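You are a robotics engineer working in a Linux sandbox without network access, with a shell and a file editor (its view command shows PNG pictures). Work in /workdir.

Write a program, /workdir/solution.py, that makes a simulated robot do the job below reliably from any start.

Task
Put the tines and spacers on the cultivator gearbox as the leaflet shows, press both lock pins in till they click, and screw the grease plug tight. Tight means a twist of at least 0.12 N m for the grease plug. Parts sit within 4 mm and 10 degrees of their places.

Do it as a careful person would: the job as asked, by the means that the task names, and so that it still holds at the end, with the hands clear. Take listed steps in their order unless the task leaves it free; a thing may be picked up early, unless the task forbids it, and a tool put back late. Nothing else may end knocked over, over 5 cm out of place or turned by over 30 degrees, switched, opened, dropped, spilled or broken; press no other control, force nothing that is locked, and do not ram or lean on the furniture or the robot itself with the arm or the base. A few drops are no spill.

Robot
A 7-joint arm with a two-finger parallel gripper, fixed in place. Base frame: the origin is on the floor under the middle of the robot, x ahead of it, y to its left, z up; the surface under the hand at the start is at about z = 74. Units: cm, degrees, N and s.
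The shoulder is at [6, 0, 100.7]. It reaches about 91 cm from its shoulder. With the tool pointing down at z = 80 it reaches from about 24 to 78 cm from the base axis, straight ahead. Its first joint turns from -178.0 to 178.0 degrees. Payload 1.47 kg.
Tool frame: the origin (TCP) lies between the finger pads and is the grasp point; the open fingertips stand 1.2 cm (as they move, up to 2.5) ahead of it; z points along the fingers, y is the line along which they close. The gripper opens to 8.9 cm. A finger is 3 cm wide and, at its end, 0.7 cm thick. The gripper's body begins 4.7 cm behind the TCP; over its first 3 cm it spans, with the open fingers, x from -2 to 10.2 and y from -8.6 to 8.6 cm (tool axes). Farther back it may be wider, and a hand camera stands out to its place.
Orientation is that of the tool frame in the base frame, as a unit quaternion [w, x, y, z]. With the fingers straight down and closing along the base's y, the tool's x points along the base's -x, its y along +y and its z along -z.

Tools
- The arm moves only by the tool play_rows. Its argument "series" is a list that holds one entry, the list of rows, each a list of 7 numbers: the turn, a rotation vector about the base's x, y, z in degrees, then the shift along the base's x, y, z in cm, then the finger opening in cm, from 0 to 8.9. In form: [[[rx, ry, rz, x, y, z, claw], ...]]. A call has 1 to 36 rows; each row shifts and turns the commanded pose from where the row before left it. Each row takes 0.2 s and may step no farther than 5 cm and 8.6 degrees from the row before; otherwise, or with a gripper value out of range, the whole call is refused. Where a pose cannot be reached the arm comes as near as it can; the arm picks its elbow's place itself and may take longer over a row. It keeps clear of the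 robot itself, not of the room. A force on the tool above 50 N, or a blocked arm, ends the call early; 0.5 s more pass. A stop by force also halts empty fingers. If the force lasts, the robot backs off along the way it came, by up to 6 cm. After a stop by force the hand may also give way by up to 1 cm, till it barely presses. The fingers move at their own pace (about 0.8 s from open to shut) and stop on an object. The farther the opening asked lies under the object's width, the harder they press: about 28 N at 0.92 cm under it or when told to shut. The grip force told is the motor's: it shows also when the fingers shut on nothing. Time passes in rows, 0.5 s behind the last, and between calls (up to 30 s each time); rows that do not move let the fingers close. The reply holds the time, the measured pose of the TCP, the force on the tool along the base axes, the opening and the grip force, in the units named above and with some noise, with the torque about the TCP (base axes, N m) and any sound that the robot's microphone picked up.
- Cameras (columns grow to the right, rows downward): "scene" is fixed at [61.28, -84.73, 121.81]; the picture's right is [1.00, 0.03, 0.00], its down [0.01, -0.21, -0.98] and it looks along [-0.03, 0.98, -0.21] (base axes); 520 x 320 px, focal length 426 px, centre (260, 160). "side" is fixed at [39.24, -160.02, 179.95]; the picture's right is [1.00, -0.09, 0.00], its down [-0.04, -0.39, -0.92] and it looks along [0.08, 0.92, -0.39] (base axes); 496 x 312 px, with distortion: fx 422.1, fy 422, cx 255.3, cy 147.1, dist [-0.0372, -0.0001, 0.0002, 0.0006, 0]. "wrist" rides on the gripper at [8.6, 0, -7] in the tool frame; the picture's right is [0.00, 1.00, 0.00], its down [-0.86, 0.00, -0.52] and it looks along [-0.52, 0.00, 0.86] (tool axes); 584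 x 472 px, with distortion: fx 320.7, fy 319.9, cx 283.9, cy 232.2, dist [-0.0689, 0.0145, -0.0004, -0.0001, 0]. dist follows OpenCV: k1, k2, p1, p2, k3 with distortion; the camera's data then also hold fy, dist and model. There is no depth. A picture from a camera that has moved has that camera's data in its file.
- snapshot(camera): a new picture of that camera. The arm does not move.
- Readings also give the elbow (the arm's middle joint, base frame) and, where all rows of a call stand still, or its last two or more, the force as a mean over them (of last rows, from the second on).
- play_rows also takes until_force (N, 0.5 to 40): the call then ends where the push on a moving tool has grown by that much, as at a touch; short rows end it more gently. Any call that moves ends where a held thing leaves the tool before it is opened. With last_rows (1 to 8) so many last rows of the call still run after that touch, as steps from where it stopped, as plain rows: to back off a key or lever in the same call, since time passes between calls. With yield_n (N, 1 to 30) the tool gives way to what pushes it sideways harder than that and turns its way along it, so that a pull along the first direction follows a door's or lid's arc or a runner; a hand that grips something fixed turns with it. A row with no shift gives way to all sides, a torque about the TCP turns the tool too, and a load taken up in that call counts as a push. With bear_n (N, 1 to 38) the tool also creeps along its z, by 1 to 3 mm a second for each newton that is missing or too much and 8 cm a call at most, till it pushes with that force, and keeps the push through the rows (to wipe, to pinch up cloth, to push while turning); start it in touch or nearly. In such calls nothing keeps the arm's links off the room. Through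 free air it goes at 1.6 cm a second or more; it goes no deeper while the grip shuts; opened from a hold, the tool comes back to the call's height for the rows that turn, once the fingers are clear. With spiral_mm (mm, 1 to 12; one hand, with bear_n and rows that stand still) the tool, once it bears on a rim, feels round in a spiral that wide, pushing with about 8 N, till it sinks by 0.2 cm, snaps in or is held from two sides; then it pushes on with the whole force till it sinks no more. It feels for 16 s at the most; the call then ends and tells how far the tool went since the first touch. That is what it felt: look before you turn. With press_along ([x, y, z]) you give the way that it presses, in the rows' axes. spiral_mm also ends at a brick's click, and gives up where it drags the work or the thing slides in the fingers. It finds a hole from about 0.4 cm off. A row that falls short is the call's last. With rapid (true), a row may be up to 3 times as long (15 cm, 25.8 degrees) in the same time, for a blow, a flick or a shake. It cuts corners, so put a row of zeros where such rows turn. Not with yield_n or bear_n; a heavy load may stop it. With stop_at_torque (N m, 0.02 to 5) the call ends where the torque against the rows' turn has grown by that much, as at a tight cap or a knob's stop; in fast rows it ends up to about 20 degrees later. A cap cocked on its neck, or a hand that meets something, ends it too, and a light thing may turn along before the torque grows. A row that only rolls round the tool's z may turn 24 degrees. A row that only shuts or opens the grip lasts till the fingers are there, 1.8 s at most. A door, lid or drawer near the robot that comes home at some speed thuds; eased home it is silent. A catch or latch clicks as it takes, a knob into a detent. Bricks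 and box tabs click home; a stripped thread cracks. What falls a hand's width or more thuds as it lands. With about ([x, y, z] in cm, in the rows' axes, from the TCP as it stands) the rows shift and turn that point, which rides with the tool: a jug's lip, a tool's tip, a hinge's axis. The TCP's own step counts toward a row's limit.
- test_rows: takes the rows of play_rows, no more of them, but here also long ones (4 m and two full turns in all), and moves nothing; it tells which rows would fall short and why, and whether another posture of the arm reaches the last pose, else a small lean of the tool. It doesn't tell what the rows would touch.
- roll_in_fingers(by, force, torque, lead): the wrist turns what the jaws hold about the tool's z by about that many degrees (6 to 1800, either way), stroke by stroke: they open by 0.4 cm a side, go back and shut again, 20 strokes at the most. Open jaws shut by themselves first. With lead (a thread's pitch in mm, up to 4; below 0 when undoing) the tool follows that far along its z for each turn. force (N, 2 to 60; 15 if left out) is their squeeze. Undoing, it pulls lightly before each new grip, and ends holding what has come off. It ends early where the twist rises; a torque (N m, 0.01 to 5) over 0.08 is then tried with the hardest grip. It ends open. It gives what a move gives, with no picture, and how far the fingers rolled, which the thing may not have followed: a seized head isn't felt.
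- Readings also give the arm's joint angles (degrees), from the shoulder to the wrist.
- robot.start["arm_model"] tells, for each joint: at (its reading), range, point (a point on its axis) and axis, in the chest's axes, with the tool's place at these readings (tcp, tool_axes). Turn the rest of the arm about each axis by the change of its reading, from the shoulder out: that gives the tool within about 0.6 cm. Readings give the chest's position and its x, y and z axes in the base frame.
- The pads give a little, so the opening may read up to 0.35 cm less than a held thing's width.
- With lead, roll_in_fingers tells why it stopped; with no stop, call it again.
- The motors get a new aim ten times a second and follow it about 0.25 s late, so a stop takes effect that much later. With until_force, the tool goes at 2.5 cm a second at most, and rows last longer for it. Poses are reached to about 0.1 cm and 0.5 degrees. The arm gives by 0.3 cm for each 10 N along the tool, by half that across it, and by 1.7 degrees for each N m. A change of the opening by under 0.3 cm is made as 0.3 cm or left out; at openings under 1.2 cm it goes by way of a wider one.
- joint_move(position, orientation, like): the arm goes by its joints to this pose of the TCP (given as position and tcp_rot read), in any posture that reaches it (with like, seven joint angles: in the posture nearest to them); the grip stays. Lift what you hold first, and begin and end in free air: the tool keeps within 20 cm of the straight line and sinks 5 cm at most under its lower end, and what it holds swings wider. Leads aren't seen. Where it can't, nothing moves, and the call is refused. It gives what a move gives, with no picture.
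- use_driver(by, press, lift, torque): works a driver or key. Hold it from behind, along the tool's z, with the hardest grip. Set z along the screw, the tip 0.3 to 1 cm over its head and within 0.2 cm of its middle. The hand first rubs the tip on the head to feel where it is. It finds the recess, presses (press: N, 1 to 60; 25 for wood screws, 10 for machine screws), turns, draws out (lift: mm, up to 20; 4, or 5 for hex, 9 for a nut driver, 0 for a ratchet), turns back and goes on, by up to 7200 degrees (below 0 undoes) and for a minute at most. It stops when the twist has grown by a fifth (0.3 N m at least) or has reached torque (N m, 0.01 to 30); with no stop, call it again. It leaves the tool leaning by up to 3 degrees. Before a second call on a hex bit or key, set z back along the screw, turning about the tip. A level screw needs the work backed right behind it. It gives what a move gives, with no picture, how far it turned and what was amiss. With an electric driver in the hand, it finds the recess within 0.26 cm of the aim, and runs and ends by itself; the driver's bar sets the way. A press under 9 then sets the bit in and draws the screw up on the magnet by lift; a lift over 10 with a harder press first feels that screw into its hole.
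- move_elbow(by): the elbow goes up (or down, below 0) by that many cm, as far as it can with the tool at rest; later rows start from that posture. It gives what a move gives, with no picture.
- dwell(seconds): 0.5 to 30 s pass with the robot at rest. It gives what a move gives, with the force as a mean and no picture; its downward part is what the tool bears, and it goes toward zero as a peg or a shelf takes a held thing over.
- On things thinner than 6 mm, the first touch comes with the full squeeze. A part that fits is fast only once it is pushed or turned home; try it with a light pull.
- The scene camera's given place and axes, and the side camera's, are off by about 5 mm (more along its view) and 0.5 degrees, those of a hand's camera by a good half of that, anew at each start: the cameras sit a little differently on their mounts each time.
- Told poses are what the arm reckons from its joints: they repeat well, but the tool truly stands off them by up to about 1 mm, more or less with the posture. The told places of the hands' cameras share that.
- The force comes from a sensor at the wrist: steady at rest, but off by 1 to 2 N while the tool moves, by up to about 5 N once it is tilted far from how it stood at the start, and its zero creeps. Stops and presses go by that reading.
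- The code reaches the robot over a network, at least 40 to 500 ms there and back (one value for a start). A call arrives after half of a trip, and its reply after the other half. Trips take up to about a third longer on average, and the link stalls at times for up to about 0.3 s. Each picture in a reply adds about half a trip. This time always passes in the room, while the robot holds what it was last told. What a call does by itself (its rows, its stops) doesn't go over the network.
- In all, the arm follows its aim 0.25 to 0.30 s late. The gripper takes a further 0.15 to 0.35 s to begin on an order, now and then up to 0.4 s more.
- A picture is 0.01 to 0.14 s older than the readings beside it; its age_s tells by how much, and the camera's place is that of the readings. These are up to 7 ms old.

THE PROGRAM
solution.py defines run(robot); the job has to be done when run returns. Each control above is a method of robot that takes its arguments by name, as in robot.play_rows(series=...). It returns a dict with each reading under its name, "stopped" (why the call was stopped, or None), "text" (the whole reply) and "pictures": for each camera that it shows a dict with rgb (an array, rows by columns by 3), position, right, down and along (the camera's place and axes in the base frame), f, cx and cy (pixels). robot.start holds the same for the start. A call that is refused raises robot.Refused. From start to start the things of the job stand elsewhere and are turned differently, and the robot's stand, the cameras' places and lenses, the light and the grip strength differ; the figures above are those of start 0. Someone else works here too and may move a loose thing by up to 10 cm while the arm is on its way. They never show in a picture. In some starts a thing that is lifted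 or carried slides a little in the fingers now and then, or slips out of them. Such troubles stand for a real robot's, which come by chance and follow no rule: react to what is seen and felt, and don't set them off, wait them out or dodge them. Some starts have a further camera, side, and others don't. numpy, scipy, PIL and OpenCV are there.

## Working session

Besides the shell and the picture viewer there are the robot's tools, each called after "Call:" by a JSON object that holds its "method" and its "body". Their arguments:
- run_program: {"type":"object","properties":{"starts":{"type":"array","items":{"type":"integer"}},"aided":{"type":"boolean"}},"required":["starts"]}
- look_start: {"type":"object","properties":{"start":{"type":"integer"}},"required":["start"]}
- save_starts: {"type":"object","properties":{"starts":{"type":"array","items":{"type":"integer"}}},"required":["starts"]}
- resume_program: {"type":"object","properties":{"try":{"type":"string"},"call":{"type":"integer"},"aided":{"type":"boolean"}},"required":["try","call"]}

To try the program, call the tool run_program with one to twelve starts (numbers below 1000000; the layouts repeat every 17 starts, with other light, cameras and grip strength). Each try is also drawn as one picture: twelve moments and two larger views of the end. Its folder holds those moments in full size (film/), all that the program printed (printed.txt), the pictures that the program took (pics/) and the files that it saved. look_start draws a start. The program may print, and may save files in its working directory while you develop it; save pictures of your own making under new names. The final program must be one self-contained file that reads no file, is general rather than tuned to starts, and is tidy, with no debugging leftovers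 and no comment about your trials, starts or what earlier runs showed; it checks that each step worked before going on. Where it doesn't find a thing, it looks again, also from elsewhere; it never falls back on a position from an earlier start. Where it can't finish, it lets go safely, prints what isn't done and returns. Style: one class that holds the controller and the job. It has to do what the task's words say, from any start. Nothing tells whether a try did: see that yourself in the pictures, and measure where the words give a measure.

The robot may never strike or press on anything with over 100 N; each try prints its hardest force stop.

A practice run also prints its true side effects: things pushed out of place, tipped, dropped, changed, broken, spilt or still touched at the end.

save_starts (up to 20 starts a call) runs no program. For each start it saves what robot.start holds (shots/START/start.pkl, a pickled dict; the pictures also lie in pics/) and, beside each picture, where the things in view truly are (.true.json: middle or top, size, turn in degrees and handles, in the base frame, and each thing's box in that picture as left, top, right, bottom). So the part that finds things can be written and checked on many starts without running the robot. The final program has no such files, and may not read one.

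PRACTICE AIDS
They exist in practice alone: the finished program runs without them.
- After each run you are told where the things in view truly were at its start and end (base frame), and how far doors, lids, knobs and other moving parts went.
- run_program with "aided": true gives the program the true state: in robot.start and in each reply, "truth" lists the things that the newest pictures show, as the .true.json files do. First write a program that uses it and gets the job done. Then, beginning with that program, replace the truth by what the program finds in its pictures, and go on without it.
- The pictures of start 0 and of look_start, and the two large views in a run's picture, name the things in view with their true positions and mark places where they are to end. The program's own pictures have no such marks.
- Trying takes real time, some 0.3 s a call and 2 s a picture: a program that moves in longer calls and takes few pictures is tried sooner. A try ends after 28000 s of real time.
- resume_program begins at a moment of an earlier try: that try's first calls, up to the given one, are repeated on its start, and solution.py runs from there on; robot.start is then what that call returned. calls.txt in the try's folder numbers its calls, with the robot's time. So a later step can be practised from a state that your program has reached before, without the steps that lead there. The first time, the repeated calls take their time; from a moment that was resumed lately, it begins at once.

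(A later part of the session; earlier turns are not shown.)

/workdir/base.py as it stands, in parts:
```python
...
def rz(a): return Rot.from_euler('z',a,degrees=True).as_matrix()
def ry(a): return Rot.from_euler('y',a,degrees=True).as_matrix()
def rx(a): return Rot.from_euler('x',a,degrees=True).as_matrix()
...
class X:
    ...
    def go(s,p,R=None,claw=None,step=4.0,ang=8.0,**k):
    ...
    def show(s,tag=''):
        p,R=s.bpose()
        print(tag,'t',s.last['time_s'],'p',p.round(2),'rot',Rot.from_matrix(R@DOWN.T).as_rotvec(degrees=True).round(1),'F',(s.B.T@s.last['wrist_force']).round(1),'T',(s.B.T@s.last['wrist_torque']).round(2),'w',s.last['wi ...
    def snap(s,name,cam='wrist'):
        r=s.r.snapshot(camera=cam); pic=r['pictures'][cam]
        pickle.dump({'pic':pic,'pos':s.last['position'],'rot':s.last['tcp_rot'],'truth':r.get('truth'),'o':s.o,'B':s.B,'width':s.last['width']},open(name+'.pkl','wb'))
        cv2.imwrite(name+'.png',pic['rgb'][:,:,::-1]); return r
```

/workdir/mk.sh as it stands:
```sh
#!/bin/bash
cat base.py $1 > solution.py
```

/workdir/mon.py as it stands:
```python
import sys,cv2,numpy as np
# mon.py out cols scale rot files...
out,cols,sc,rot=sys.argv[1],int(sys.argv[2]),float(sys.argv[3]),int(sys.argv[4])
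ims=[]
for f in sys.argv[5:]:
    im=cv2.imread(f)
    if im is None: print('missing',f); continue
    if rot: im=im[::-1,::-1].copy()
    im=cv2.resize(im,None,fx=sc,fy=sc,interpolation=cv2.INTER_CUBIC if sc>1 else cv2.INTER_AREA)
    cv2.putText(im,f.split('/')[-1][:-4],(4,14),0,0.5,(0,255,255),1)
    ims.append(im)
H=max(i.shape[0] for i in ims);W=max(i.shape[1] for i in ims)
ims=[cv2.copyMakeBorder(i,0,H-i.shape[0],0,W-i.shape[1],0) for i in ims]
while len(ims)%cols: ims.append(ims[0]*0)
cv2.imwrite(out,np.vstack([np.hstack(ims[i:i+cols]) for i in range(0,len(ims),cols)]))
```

View /workdir/v/a.png

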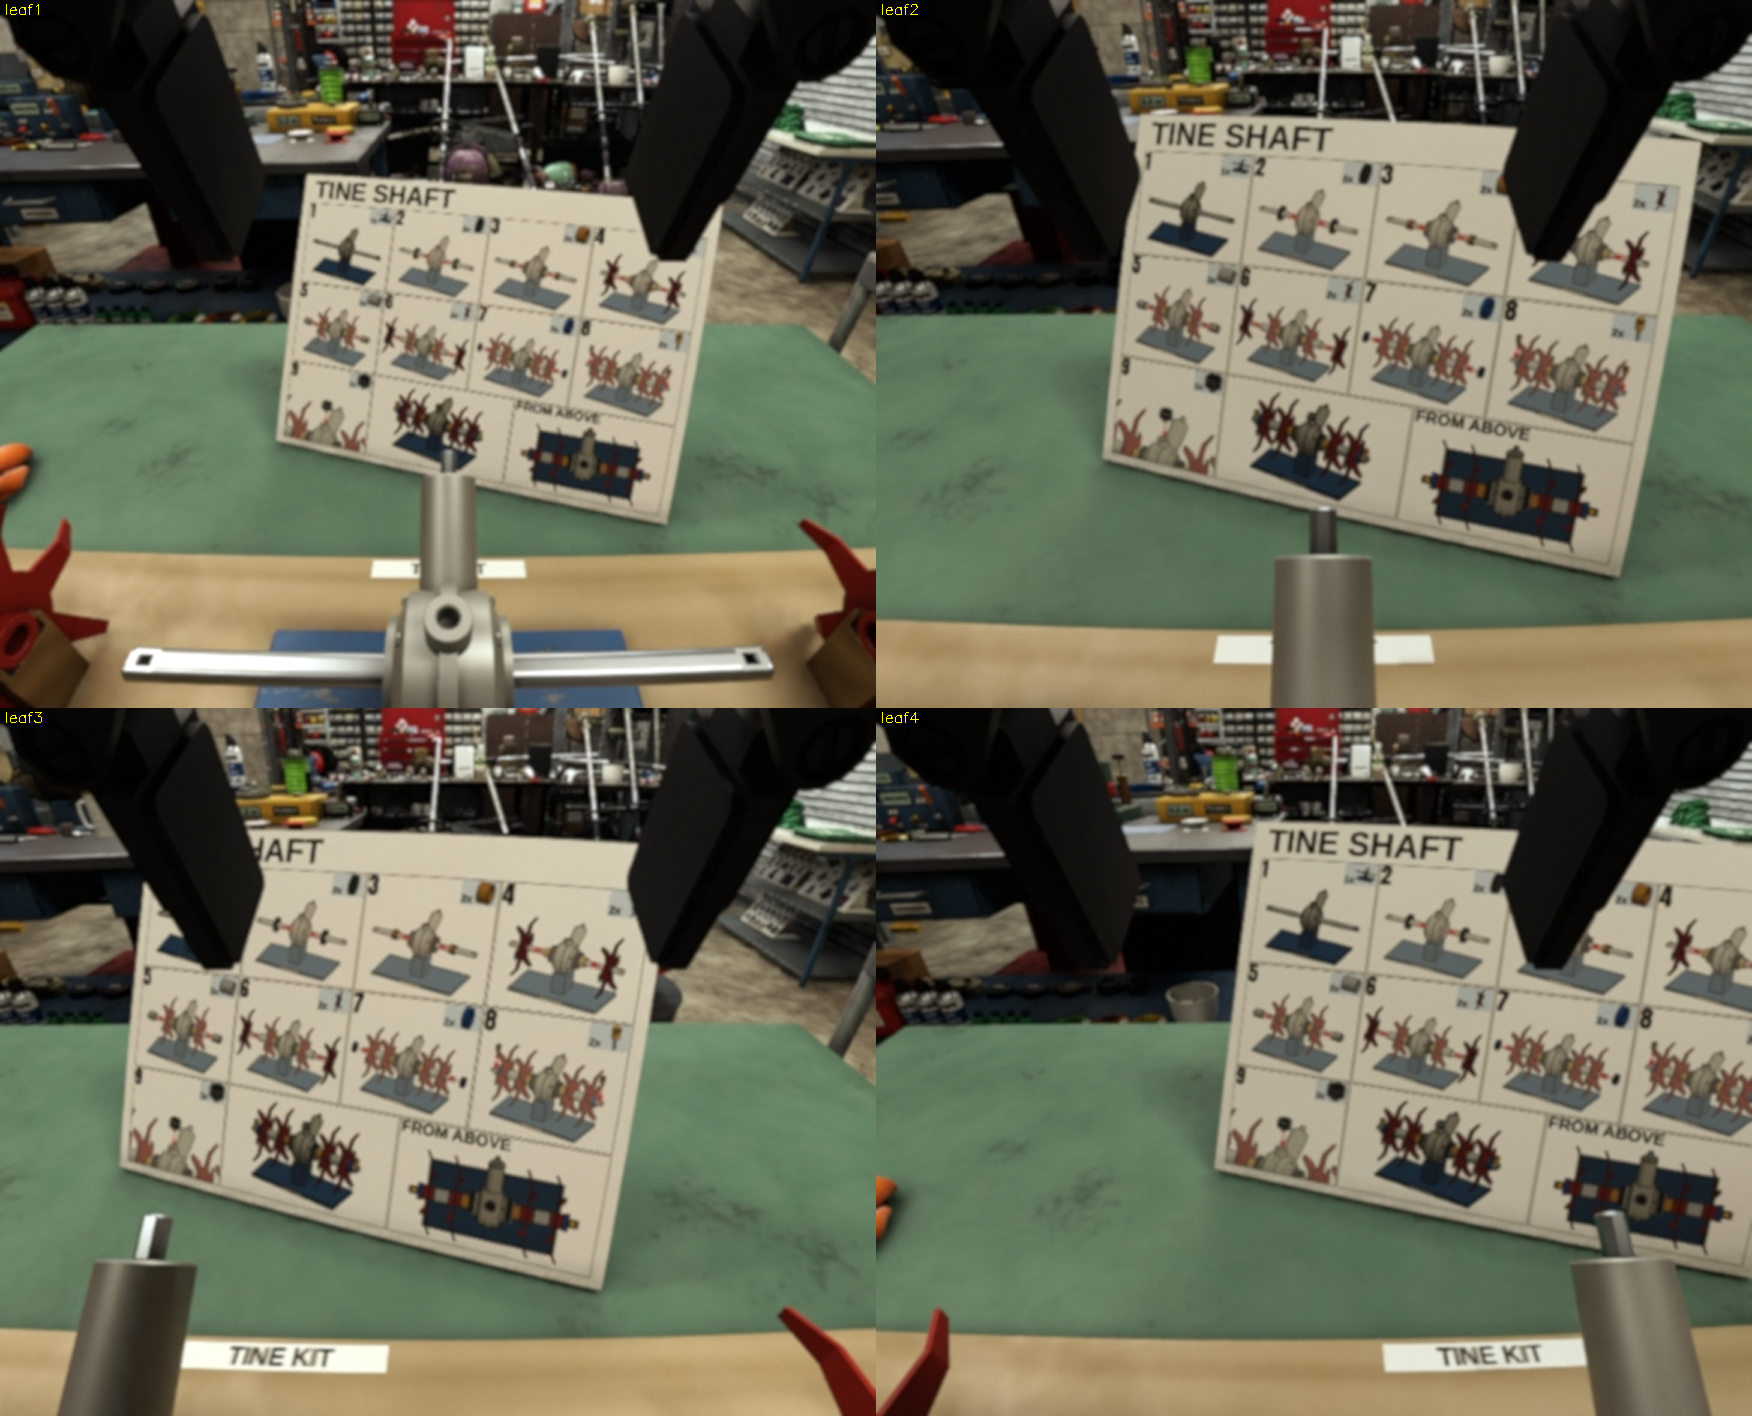

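```bash
cd /workdir; R=runs/003_start0; python3 mon.py v/a.png 2 1.5 1 $R/{gear,blocks,rings2,tines3}.png; python3 mon.py v/b.png 2 1.5 1 $R/{over,rings,tines,tines2}.png
```

```text
(no output)
```

View /workdir/v/a.png

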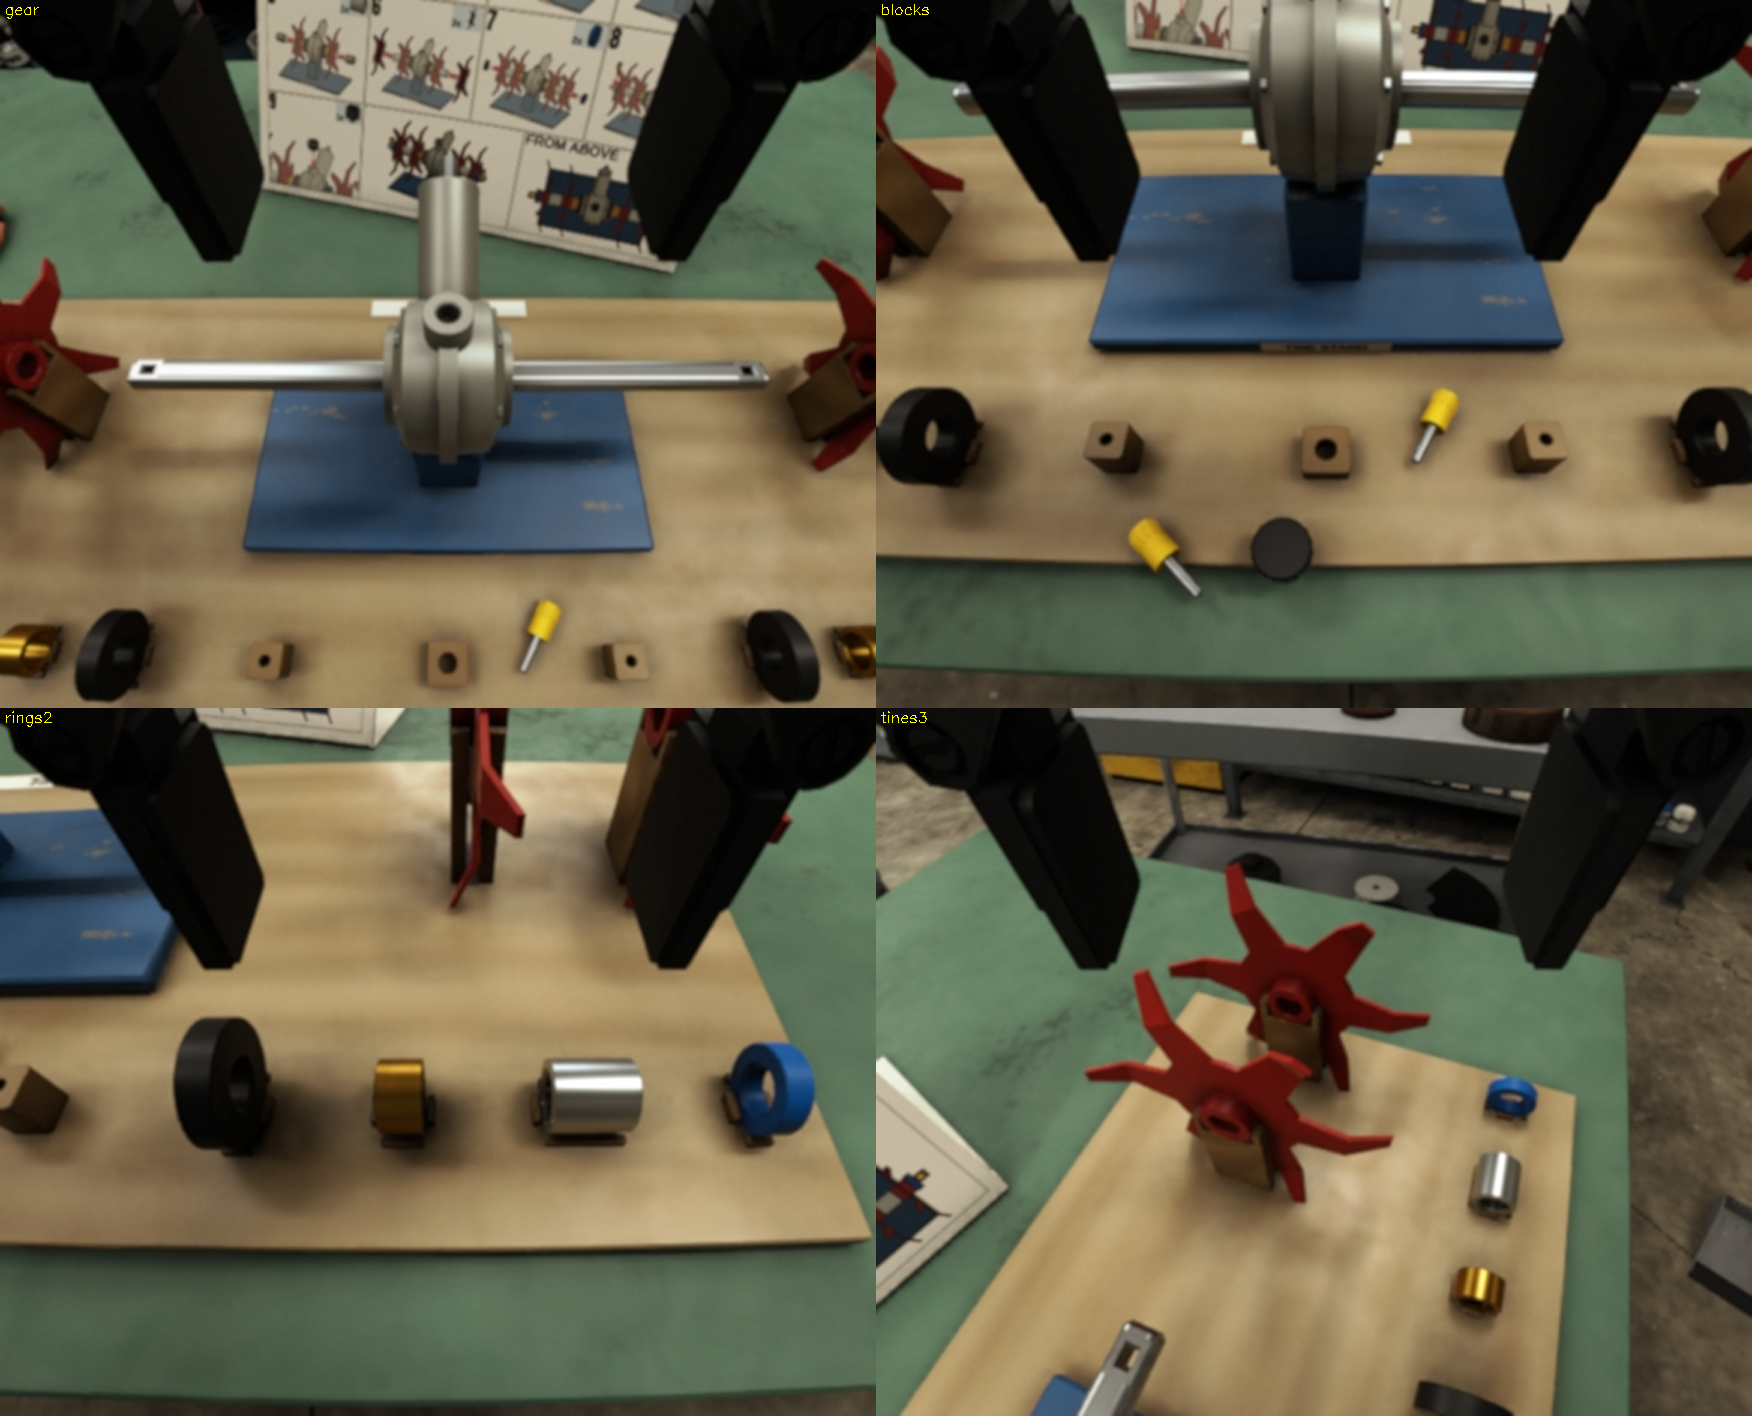

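View /workdir/v/b.png

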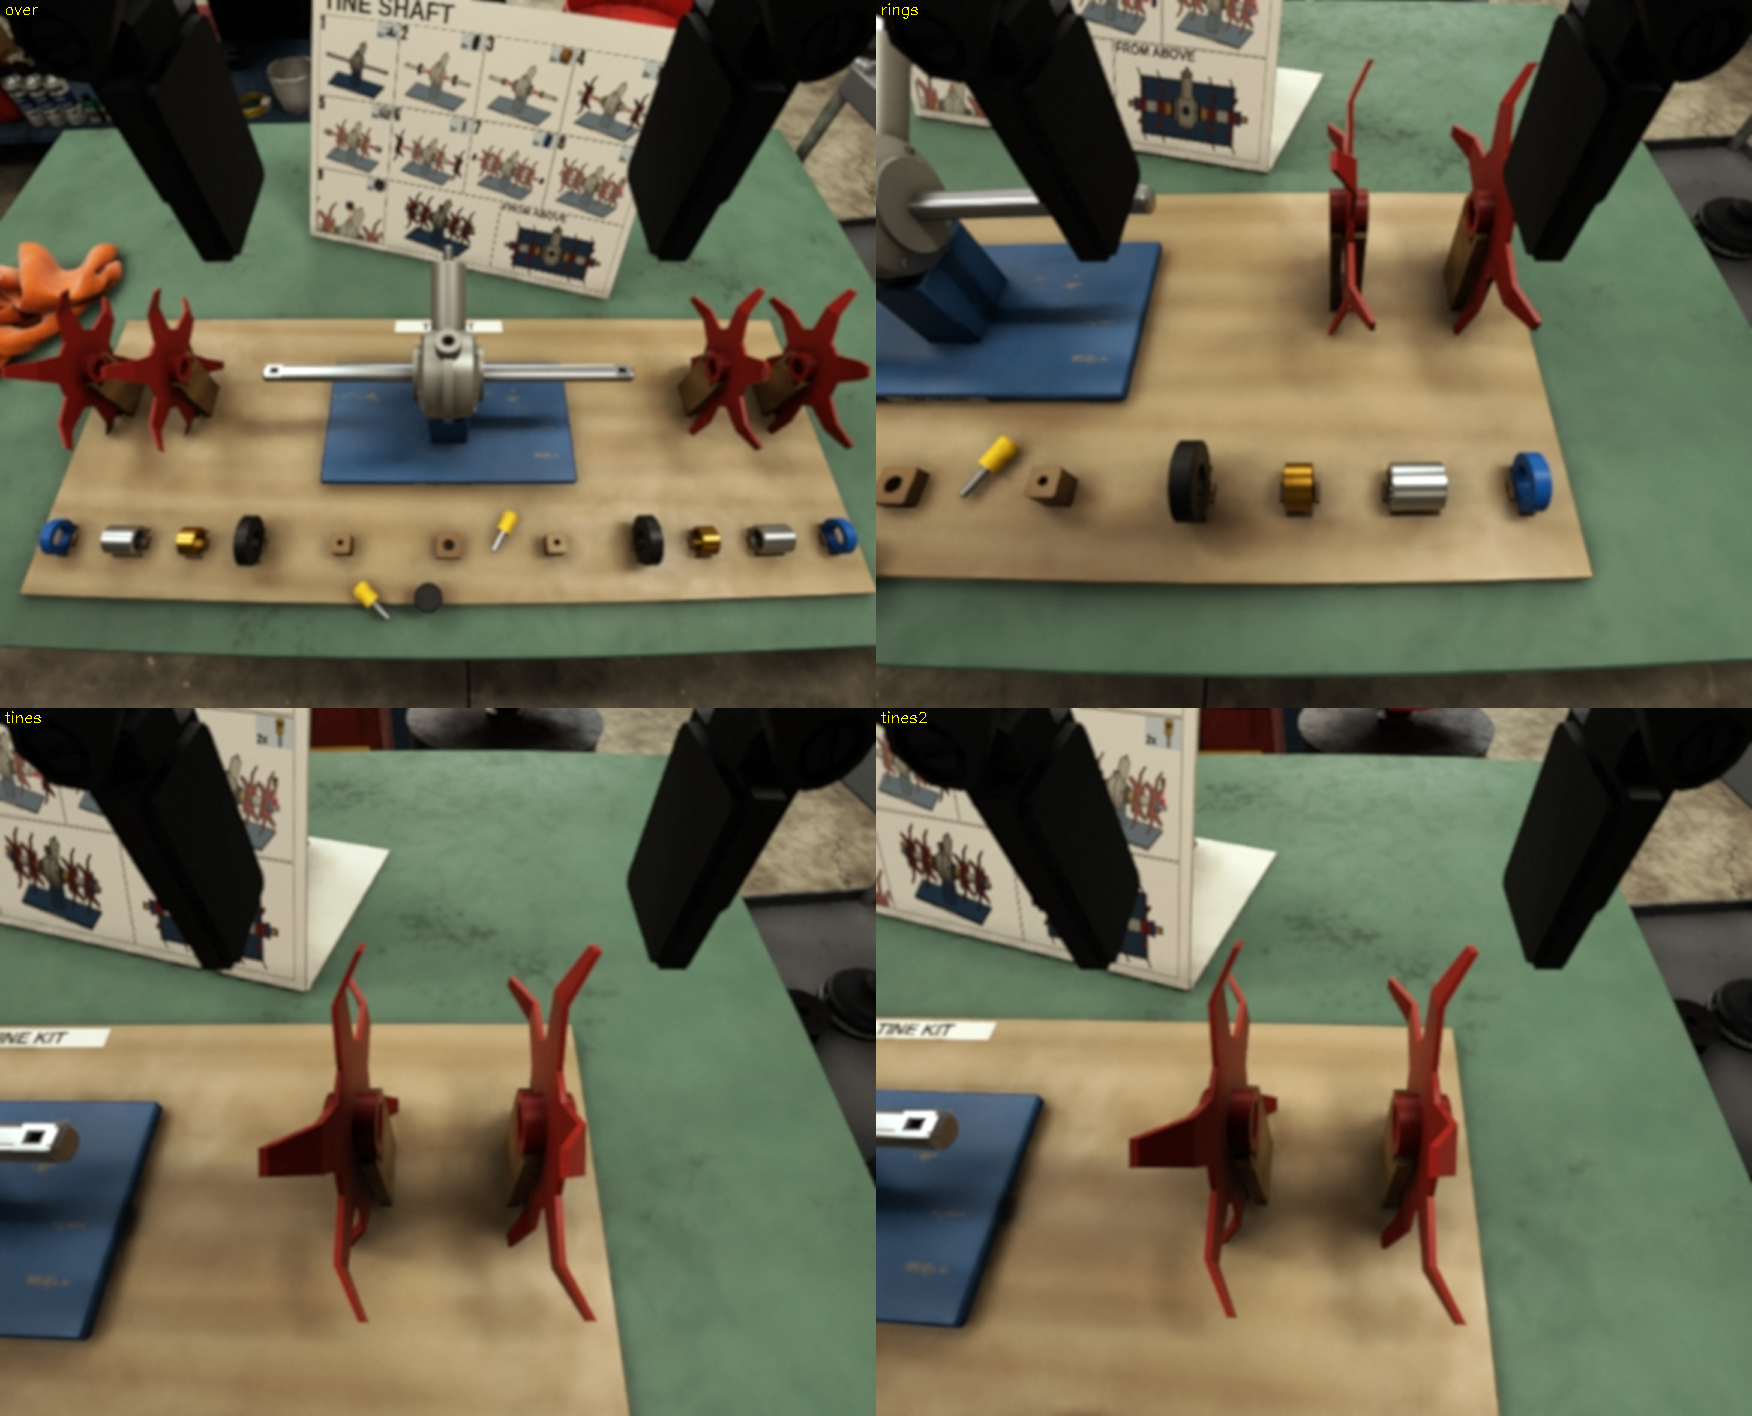

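```bash
cd /workdir; cat >> base.py <<'E'
def T(yaw,tilt=0,roll=0):
    # tool x at heading yaw in the board frame; tilt>0 leans the body toward tool +x
    return rz(yaw)@ry(tilt)@rx(roll)@np.diag([1.,-1,-1])
E
cat > e2.py <<'E'
def run(robot):
    x=X(robot,[41.7,55.9,75],-45)
    x.go([0,-14,40],T(-45)); x.show('a')
    x.go([0,-14,40],T(0)); x.show('a'); x.snap('o0')
    x.go([0,-8,36],T(90)); x.show('a'); x.snap('o90')
    x.go([0,-8,36],T(170)); x.show('a'); x.snap('o170')
    x.go([0,-8,36],T(90)); x.go([0,-8,36],T(0))
    x.go([16,0,22],T(0)); x.show('a'); x.snap('sh1')
    x.go([14,0,16],T(0)); x.show('a'); x.snap('sh2')
    x.go([14,0,18],T(0,20)); x.show('a'); x.snap('sh3')
    x.go([0,0,26],T(0,0)); x.go([0,0,21],T(0,0)); x.show('a'); x.snap('plughole')
    x.go([0,0,26],T(0,0));
    x.go([36,0,24],T(0,0)); x.show('a'); x.snap('t1')
    x.go([43,0,24],T(0,30)); x.show('a'); x.snap('t2')
    x.go([43,0,14],T(0,45)); x.show('a'); x.snap('t3')
    x.go([43,0,24],T(0,30))
    x.go([38,-14.5,20],T(0,0))
    x.go([38,-14.5,7],T(0,25)); x.show('a'); x.snap('r1')
    x.go([31,-14.5,7],T(0,25)); x.show('a'); x.snap('r2')
    x.go([24.5,-14.5,7],T(0,25)); x.show('a'); x.snap('r3')
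    x.go([18.5,-14.5,8],T(0,25)); x.show('a'); x.snap('r4')
    x.go([3,-14.5,7],T(0,0)); x.show('a'); x.snap('p1')
    x.go([-4,-19,7],T(0,20)); x.show('a'); x.snap('p2')
    x.go([-4,-19,25],T(0,0))
    x.go([-10,-10,28],T(-60,0))
    x.go([4,8,28],T(-90,25)); x.show('a')
    x.go([12,15,16],T(-100,25)); x.show('a'); x.snap('l1')
    x.go([4,15,22],T(-100,25)); x.show('a'); x.snap('l2')
E
./mk.sh e2.py; python3 -c "
import pickle
d=pickle.load(open('runs/003_start0/leaf2.pkl','rb'))
print([t for t in d['truth']['things'] if 'leaf' in t['name']] if isinstance(d['truth'],dict) else [t for t in d['truth'] if 'leaf' in t['name']])"
```

```text
[{'name': 'tine leaflet', 'centre': [65.9, 75.6, 87.3], 'size': [42.0, 19.3, 26.5], 'yaw': -61.0, 'tilt': 0, 'foot_top_z': [74.0, 100.5]}]
```

Call:
{"method": "run_program", "body": {"starts": [0], "aided": true}}

```text
start 0: the program ran to its end; ended at 56 s after 46 calls; force stops 0; side effects: none; picture: runs/004_start0/film.png
truly, at the start (base frame, cm): dust cap middle [18.4, 58.7, 77.3], turned -135.0 degrees; short spacer middle [14.2, 63.0, 76.3], turned -135.0 degrees; star tine middle [22.9, 76.0, 82.7], turned 45.0 degrees; long spacer middle [9.4, 67.7, 76.3], turned -135.0 degrees; star tine middle [16.5, 82.3, 82.7], turned 45.0 degrees; end collar middle [4.8, 72.4, 76.7], turned -135.0 degrees; dust cap middle [44.6, 32.6, 77.3], turned -135.0 degrees; short spacer middle [48.8, 28.3, 76.3], turned -135.0 degrees; star tine middle [61.8, 37.1, 82.7], turned 45.0 degrees; long spacer middle [53.6, 23.6, 76.3], turned -135.0 degrees; star tine middle [68.2, 30.7, 82.7], turned 45.0 degrees; end collar middle [58.2, 18.9, 76.7], turned -135.0 degrees; lock pin middle [23.1, 46.9, 75.6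], turned 3.0 degrees; lock pin middle [36.0, 42.8, 75.6], turned 105.0 degrees; grease plug middle [26.9, 43.6, 76.1], turned -127.0 degrees; cultivator gearbox middle [41.7, 55.9, 83.6], turned -45.0 degrees
truly, at the end (base frame, cm): dust cap middle [18.4, 58.7, 77.3], turned -135.0 degrees; short spacer middle [14.2, 63.0, 76.3], turned -135.0 degrees; star tine middle [22.9, 76.0, 82.7], turned 45.0 degrees; long spacer middle [9.4, 67.7, 76.3], turned -135.0 degrees; star tine middle [16.5, 82.3, 82.7], turned 45.0 degrees; end collar middle [4.8, 72.4, 76.7], turned -135.0 degrees; dust cap middle [44.6, 32.6, 77.3], turned -135.0 degrees; short spacer middle [48.8, 28.3, 76.3], turned -135.0 degrees; star tine middle [61.8, 37.1, 82.7], turned 45.0 degrees; long spacer middle [53.6, 23.6, 76.3], turned -135.0 degrees; star tine middle [68.2, 30.7, 82.7], turned 45.0 degrees; end collar middle [58.2, 18.9, 76.7], turned -135.0 degrees; grease plug middle [26.9, 43.6, 76.1], turned -127.0 degrees; tine leaflet middle [65.9, 75.6, 87.3], turned -61.0 degrees; cultivator gearbox middle [41.7, 55.9, 83.6], turned -45.0 degrees; tine kit board middle [39.2, 53.4, 78.3], turned -45.0 degrees
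 53.6, -95.7, 131.6, -37.1] 
a t 19.0 p [15.88  0.03 21.91] rot [-0.1  0.  90.4] F [-0.6 -0.6  0. ] T [ 0.08 -0.06  0.  ] w 8.89 0.0 j [16.3, 88.3, 129.2, 58.8, -111.3, 123.9, 113.8] 
a t 20.2 p [14.08  0.06 16.08] rot [-0.2 -0.2 89.8] F [ 0.1 -0.3  0.1] T [ 0.03  0.01 -0.01] w 8.89 0.0 j [14.0, 95.9, 126.8, 67.2, -112.5, 120.7, 118.2] 
a t 21.8 p [13.97 -0.04 18.01] rot [15.8 15.9 88.9] F [-0.1 -0.2 -0.7] T [ 0.04  0.01 -0.01] w 8.89 0.1 j [11.0, 99.9, 135.7, 64.3, -102.0, 116.6, 116.8] 
a t 25.5 p [-2.000e-02 -8.000e-02  2.099e+01] rot [ 0.2 -0.2 90. ] F [-0.   0.1 -0.2] T [-0.05  0.02  0.01] w 8.89 0.0 j [31.9, 86.5, 125.9, 53.7, -110.4, 120.4, 126.1] 
a t 29.8 p [35.82 -0.04 23.97] rot [ 0.2 -0.1 90.2] F [ 0.  -0.1  0.5] T [0.01 0.01 0.  ] w 8.89 0.2 j [18.6, 73.3, 122.9, 18.2, -116.6, 115.6, 80.4] 
a t 31.0 p [35.89 -0.04 23.93] rot [ 0.1 -0.2 90. ] F [-0.1 -0.2 -0.1] T [ 0.04 -0.02 -0.01] w 8.89 0.0 j [17.4, 74.1, 123.2, 20.6, -116.4, 116.1, 81.5] 
a t 32.3 p [35.94 -0.05 23.7 ] rot [ 1.   0.5 90.1] F [ 0.4 -0.1  0. ] T [0.02 0.06 0.  ] w 8.89 0.0 j [18.7, 73.5, 124.7, 17.4, -117.8, 115.5, 80.0] 
a t 37.3 p [ 38.   -14.55   6.97] rot [19.1 19.7 88.2] F [-0.4  0.1 -0.6] T [0. 0. 0.] w 8.89 0.1 j [-35.0, 105.6, 111.8, 85.9, -82.0, 108.2, 98.5] 
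a t 38.7 p [ 31.06 -14.5    7.04] rot [19.6 19.6 88.7] F [ 0.4 -0.6 -0.3] T [ 0.09  0.08 -0.04] w 8.89 0.1 j [-38.3, 99.7, 102.3, 96.8, -73.8, 97.2, 105.7] 
a t 40.0 p [ 24.52 -14.53   6.97] rot [19.6 19.6 88.2] F [ 0.1 -0.2 -0.3] T [0.04 0.02 0.  ] w 8.89 0.1 j [-37.6, 97.6, 98.7, 104.6, -72.0, 90.7, 113.4] 
a t 41.2 p [ 18.41 -14.47   8.02] rot [19.7 19.5 88.3] F [ 0.1 -0.2 -0.2] T [ 0.03  0.03 -0.01] w 8.89 0.0 j [-34.4, 97.3, 99.0, 109.4, -72.3, 88.2, 120.9] 
a t 42.9 p [  3.11 -14.51   7.03] rot [-0.1  0.  90. ] F [ 1.1 -0.6 -0.1] T [0.12 0.13 0.  ] w 8.89 0.1 j [-8.3, 82.8, 94.3, 110.7, -81.7, 91.4, 147.9] 
a t 45.3 p [ -4.04 -18.97   6.91] rot [15.8 15.8 89. ] F [ 0.1 -0.1 -0.2] T [0.03 0.01 0.  ] w 8.89 0.1 j [-15.0, 94.3, 95.1, 121.9, -81.4, 78.9, 151.2] 
a t 51.6 p [ 3.98  7.9  27.87] rot [25.2 -0.2 -0.3] F [ 0.2  0.4 -0.5] T [-0.01  0.01  0.  ] w 8.89 0.1 j [80.4, 41.5, -43.2, 66.6, 29.1, 56.5, 175.6] 
a t 53.8 p [11.89 15.   16.06] rot [24.7 -2.  -9.6] F [-0.1 -0.1 -0.4] T [ 0.05 -0.02 -0.01] w 8.89 0.1 j [69.8, 72.4, -67.3, 42.8, 63.7, 63.7, 175.2] 
a t 55.8 p [10.06 14.88 17.34] rot [24.9 -1.9 -9.4] F [-0.1 -0.1 -0.4] T [ 0.05 -0.02 -0.01] w 8.89 0.1 j [71.9, 82.1, -96.8, 40.7, 92.1, 75.6, 175.3]
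```

```bash
cd /workdir; R=runs/004_start0; head -8 $R/printed.txt; python3 mon.py v/a.png 3 1 1 $R/{o0,o90,o170,sh1,sh2,sh3,plughole,t1,t2}.png; python3 mon.py v/b.png 3 1 1 $R/{r1,r2,r3,r4,p1,p2,l1,l2}.png
```

```text
a t 3.9 p [ 1.000e-02 -1.410e+01  3.996e+01] rot [-0.1  0.  45. ] F [ 0.1 -0.1  0. ] T [ 0.02  0.02 -0.01] w 8.89 0.1 j [16.0, 58.3, 115.6, 64.4, -67.5, 124.0, -175.1] 
a t 5.5 p [  0.11 -13.99  40.01] rot [ 0.2  0.1 47.3] F [-0.1 -0.1 -0.2] T [ 0.01 -0.01  0.  ] w 8.89 0.0 j [21.1, 65.3, 126.3, 63.5, -79.6, 131.8, -175.5] 
a t 6.6 p [ 1.000e-02 -1.399e+01  3.995e+01] rot [ 0.   0.1 47.8] F [-0.1 -0.3 -0.2] T [ 0.06 -0.01  0.  ] w 8.89 0.0 j [25.4, 70.1, 134.4, 63.4, -89.0, 137.7, -175.3] 
a t 11.2 p [ 0.08 -8.1  35.91] rot [-0.000e+00 -1.000e-01 -1.001e+02] F [0. 0. 0.] T [ 0.01 -0.01  0.  ] w 8.89 0.1 j [29.6, 70.6, 127.8, 53.6, -95.7, 131.6, -37.1] 
a t 19.0 p [15.88  0.03 21.91] rot [-0.1  0.  90.4] F [-0.6 -0.6  0. ] T [ 0.08 -0.06  0.  ] w 8.89 0.0 j [16.3, 88.3, 129.2, 58.8, -111.3, 123.9, 113.8] 
a t 20.2 p [14.08  0.06 16.08] rot [-0.2 -0.2 89.8] F [ 0.1 -0.3  0.1] T [ 0.03  0.01 -0.01] w 8.89 0.0 j [14.0, 95.9, 126.8, 67.2, -112.5, 120.7, 118.2] 
a t 21.8 p [13.97 -0.04 18.01] rot [15.8 15.9 88.9] F [-0.1 -0.2 -0.7] T [ 0.04  0.01 -0.01] w 8.89 0.1 j [11.0, 99.9, 135.7, 64.3, -102.0, 116.6, 116.8] 
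a t 25.5 p [-2.000e-02 -8.000e-02  2.099e+01] rot [ 0.2 -0.2 90. ] F [-0.   0.1 -0.2] T [-0.05  0.02  0.01] w 8.89 0.0 j [31.9, 86.5, 125.9, 53.7, -110.4, 120.4, 126.1] 
```

View /workdir/v/a.png

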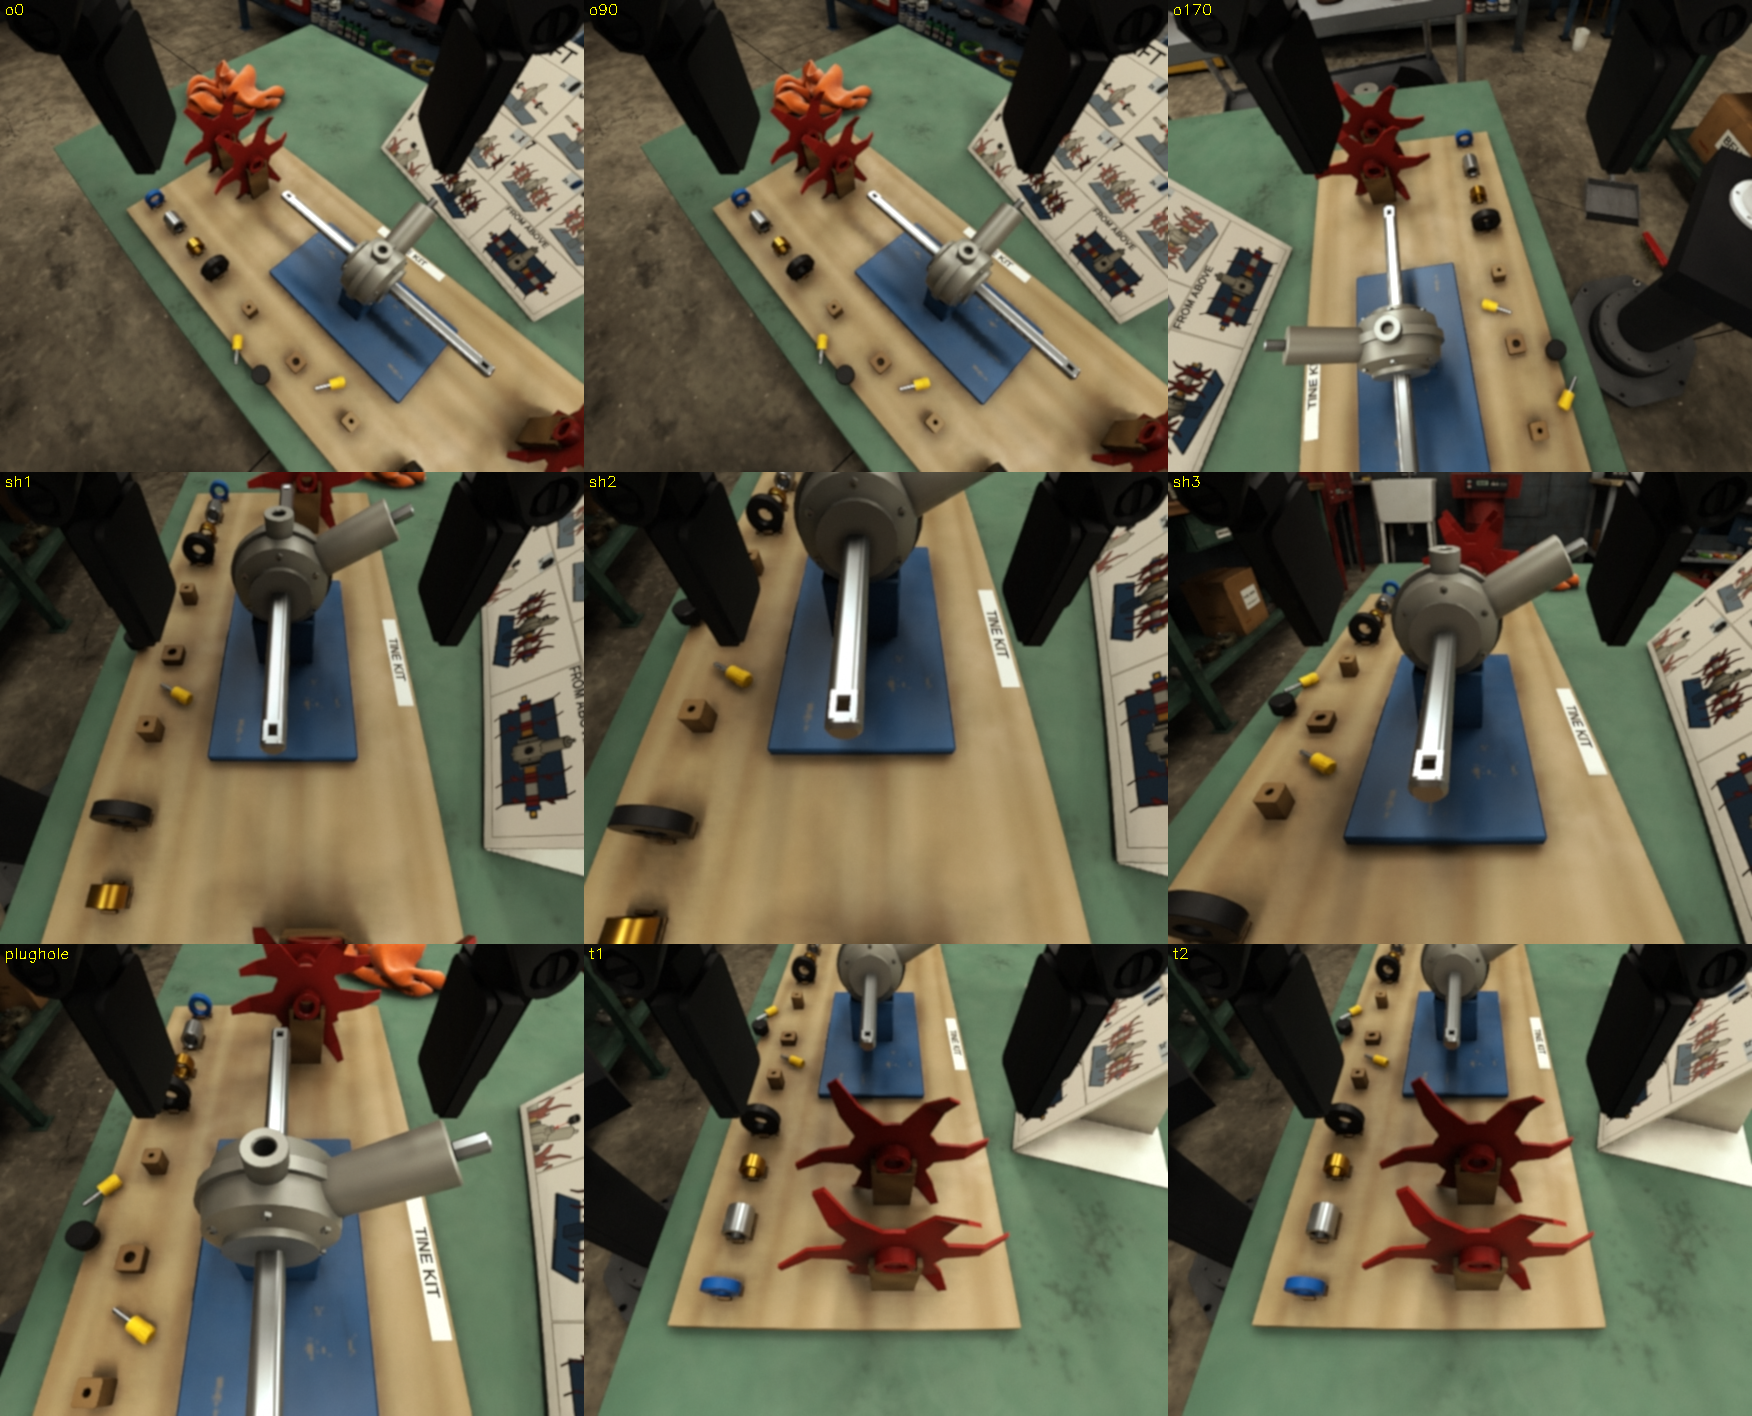

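View /workdir/v/b.png

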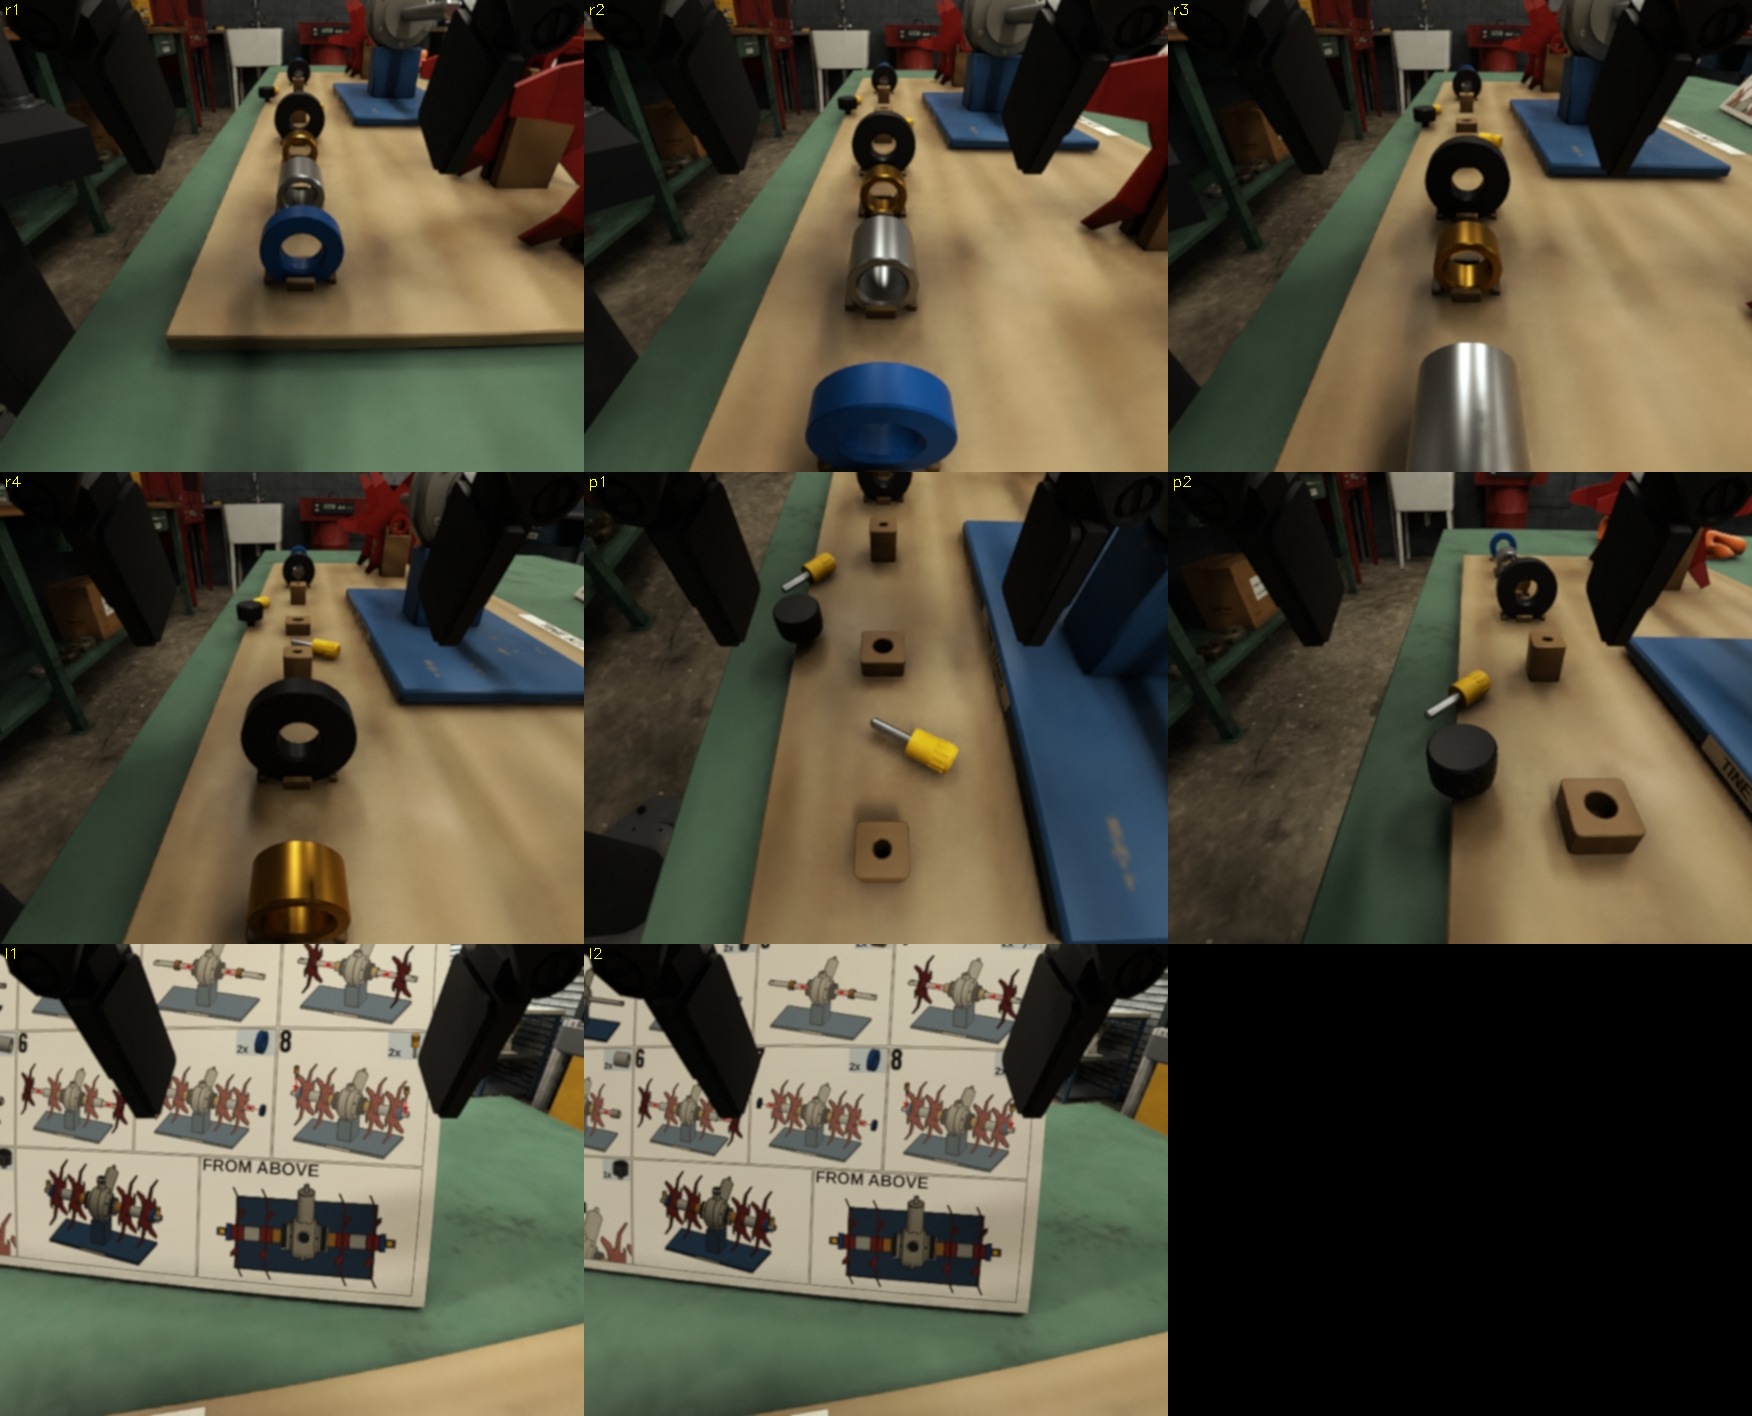

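```bash
cd /workdir; cat > crop.py <<'E'
import sys,cv2,numpy as np
# crop.py out scale  file x0 y0 x1 y1 ...   (coordinates in the 180-degree turned picture)
out,sc=sys.argv[1],float(sys.argv[2]); a=sys.argv[3:]; ims=[]
for i in range(0,len(a),5):
    im=cv2.imread(a[i])[::-1,::-1]; x0,y0,x1,y1=map(int,a[i+1:i+5])
    ims.append(cv2.resize(im[y0:y1,x0:x1],None,fx=sc,fy=sc,interpolation=cv2.INTER_CUBIC))
H=max(i.shape[0] for i in ims)
cv2.imwrite(out,np.hstack([cv2.copyMakeBorder(i,0,H-i.shape[0],0,4,0) for i in ims]))
E
R=runs/004_start0; python3 crop.py v/a.png 4 $R/l1.png 30 200 420 350;  python3 crop.py v/b.png 4 $R/t1.png 180 120 440 360 $R/sh3.png 220 250 310 340
```

```text
(no output)
```

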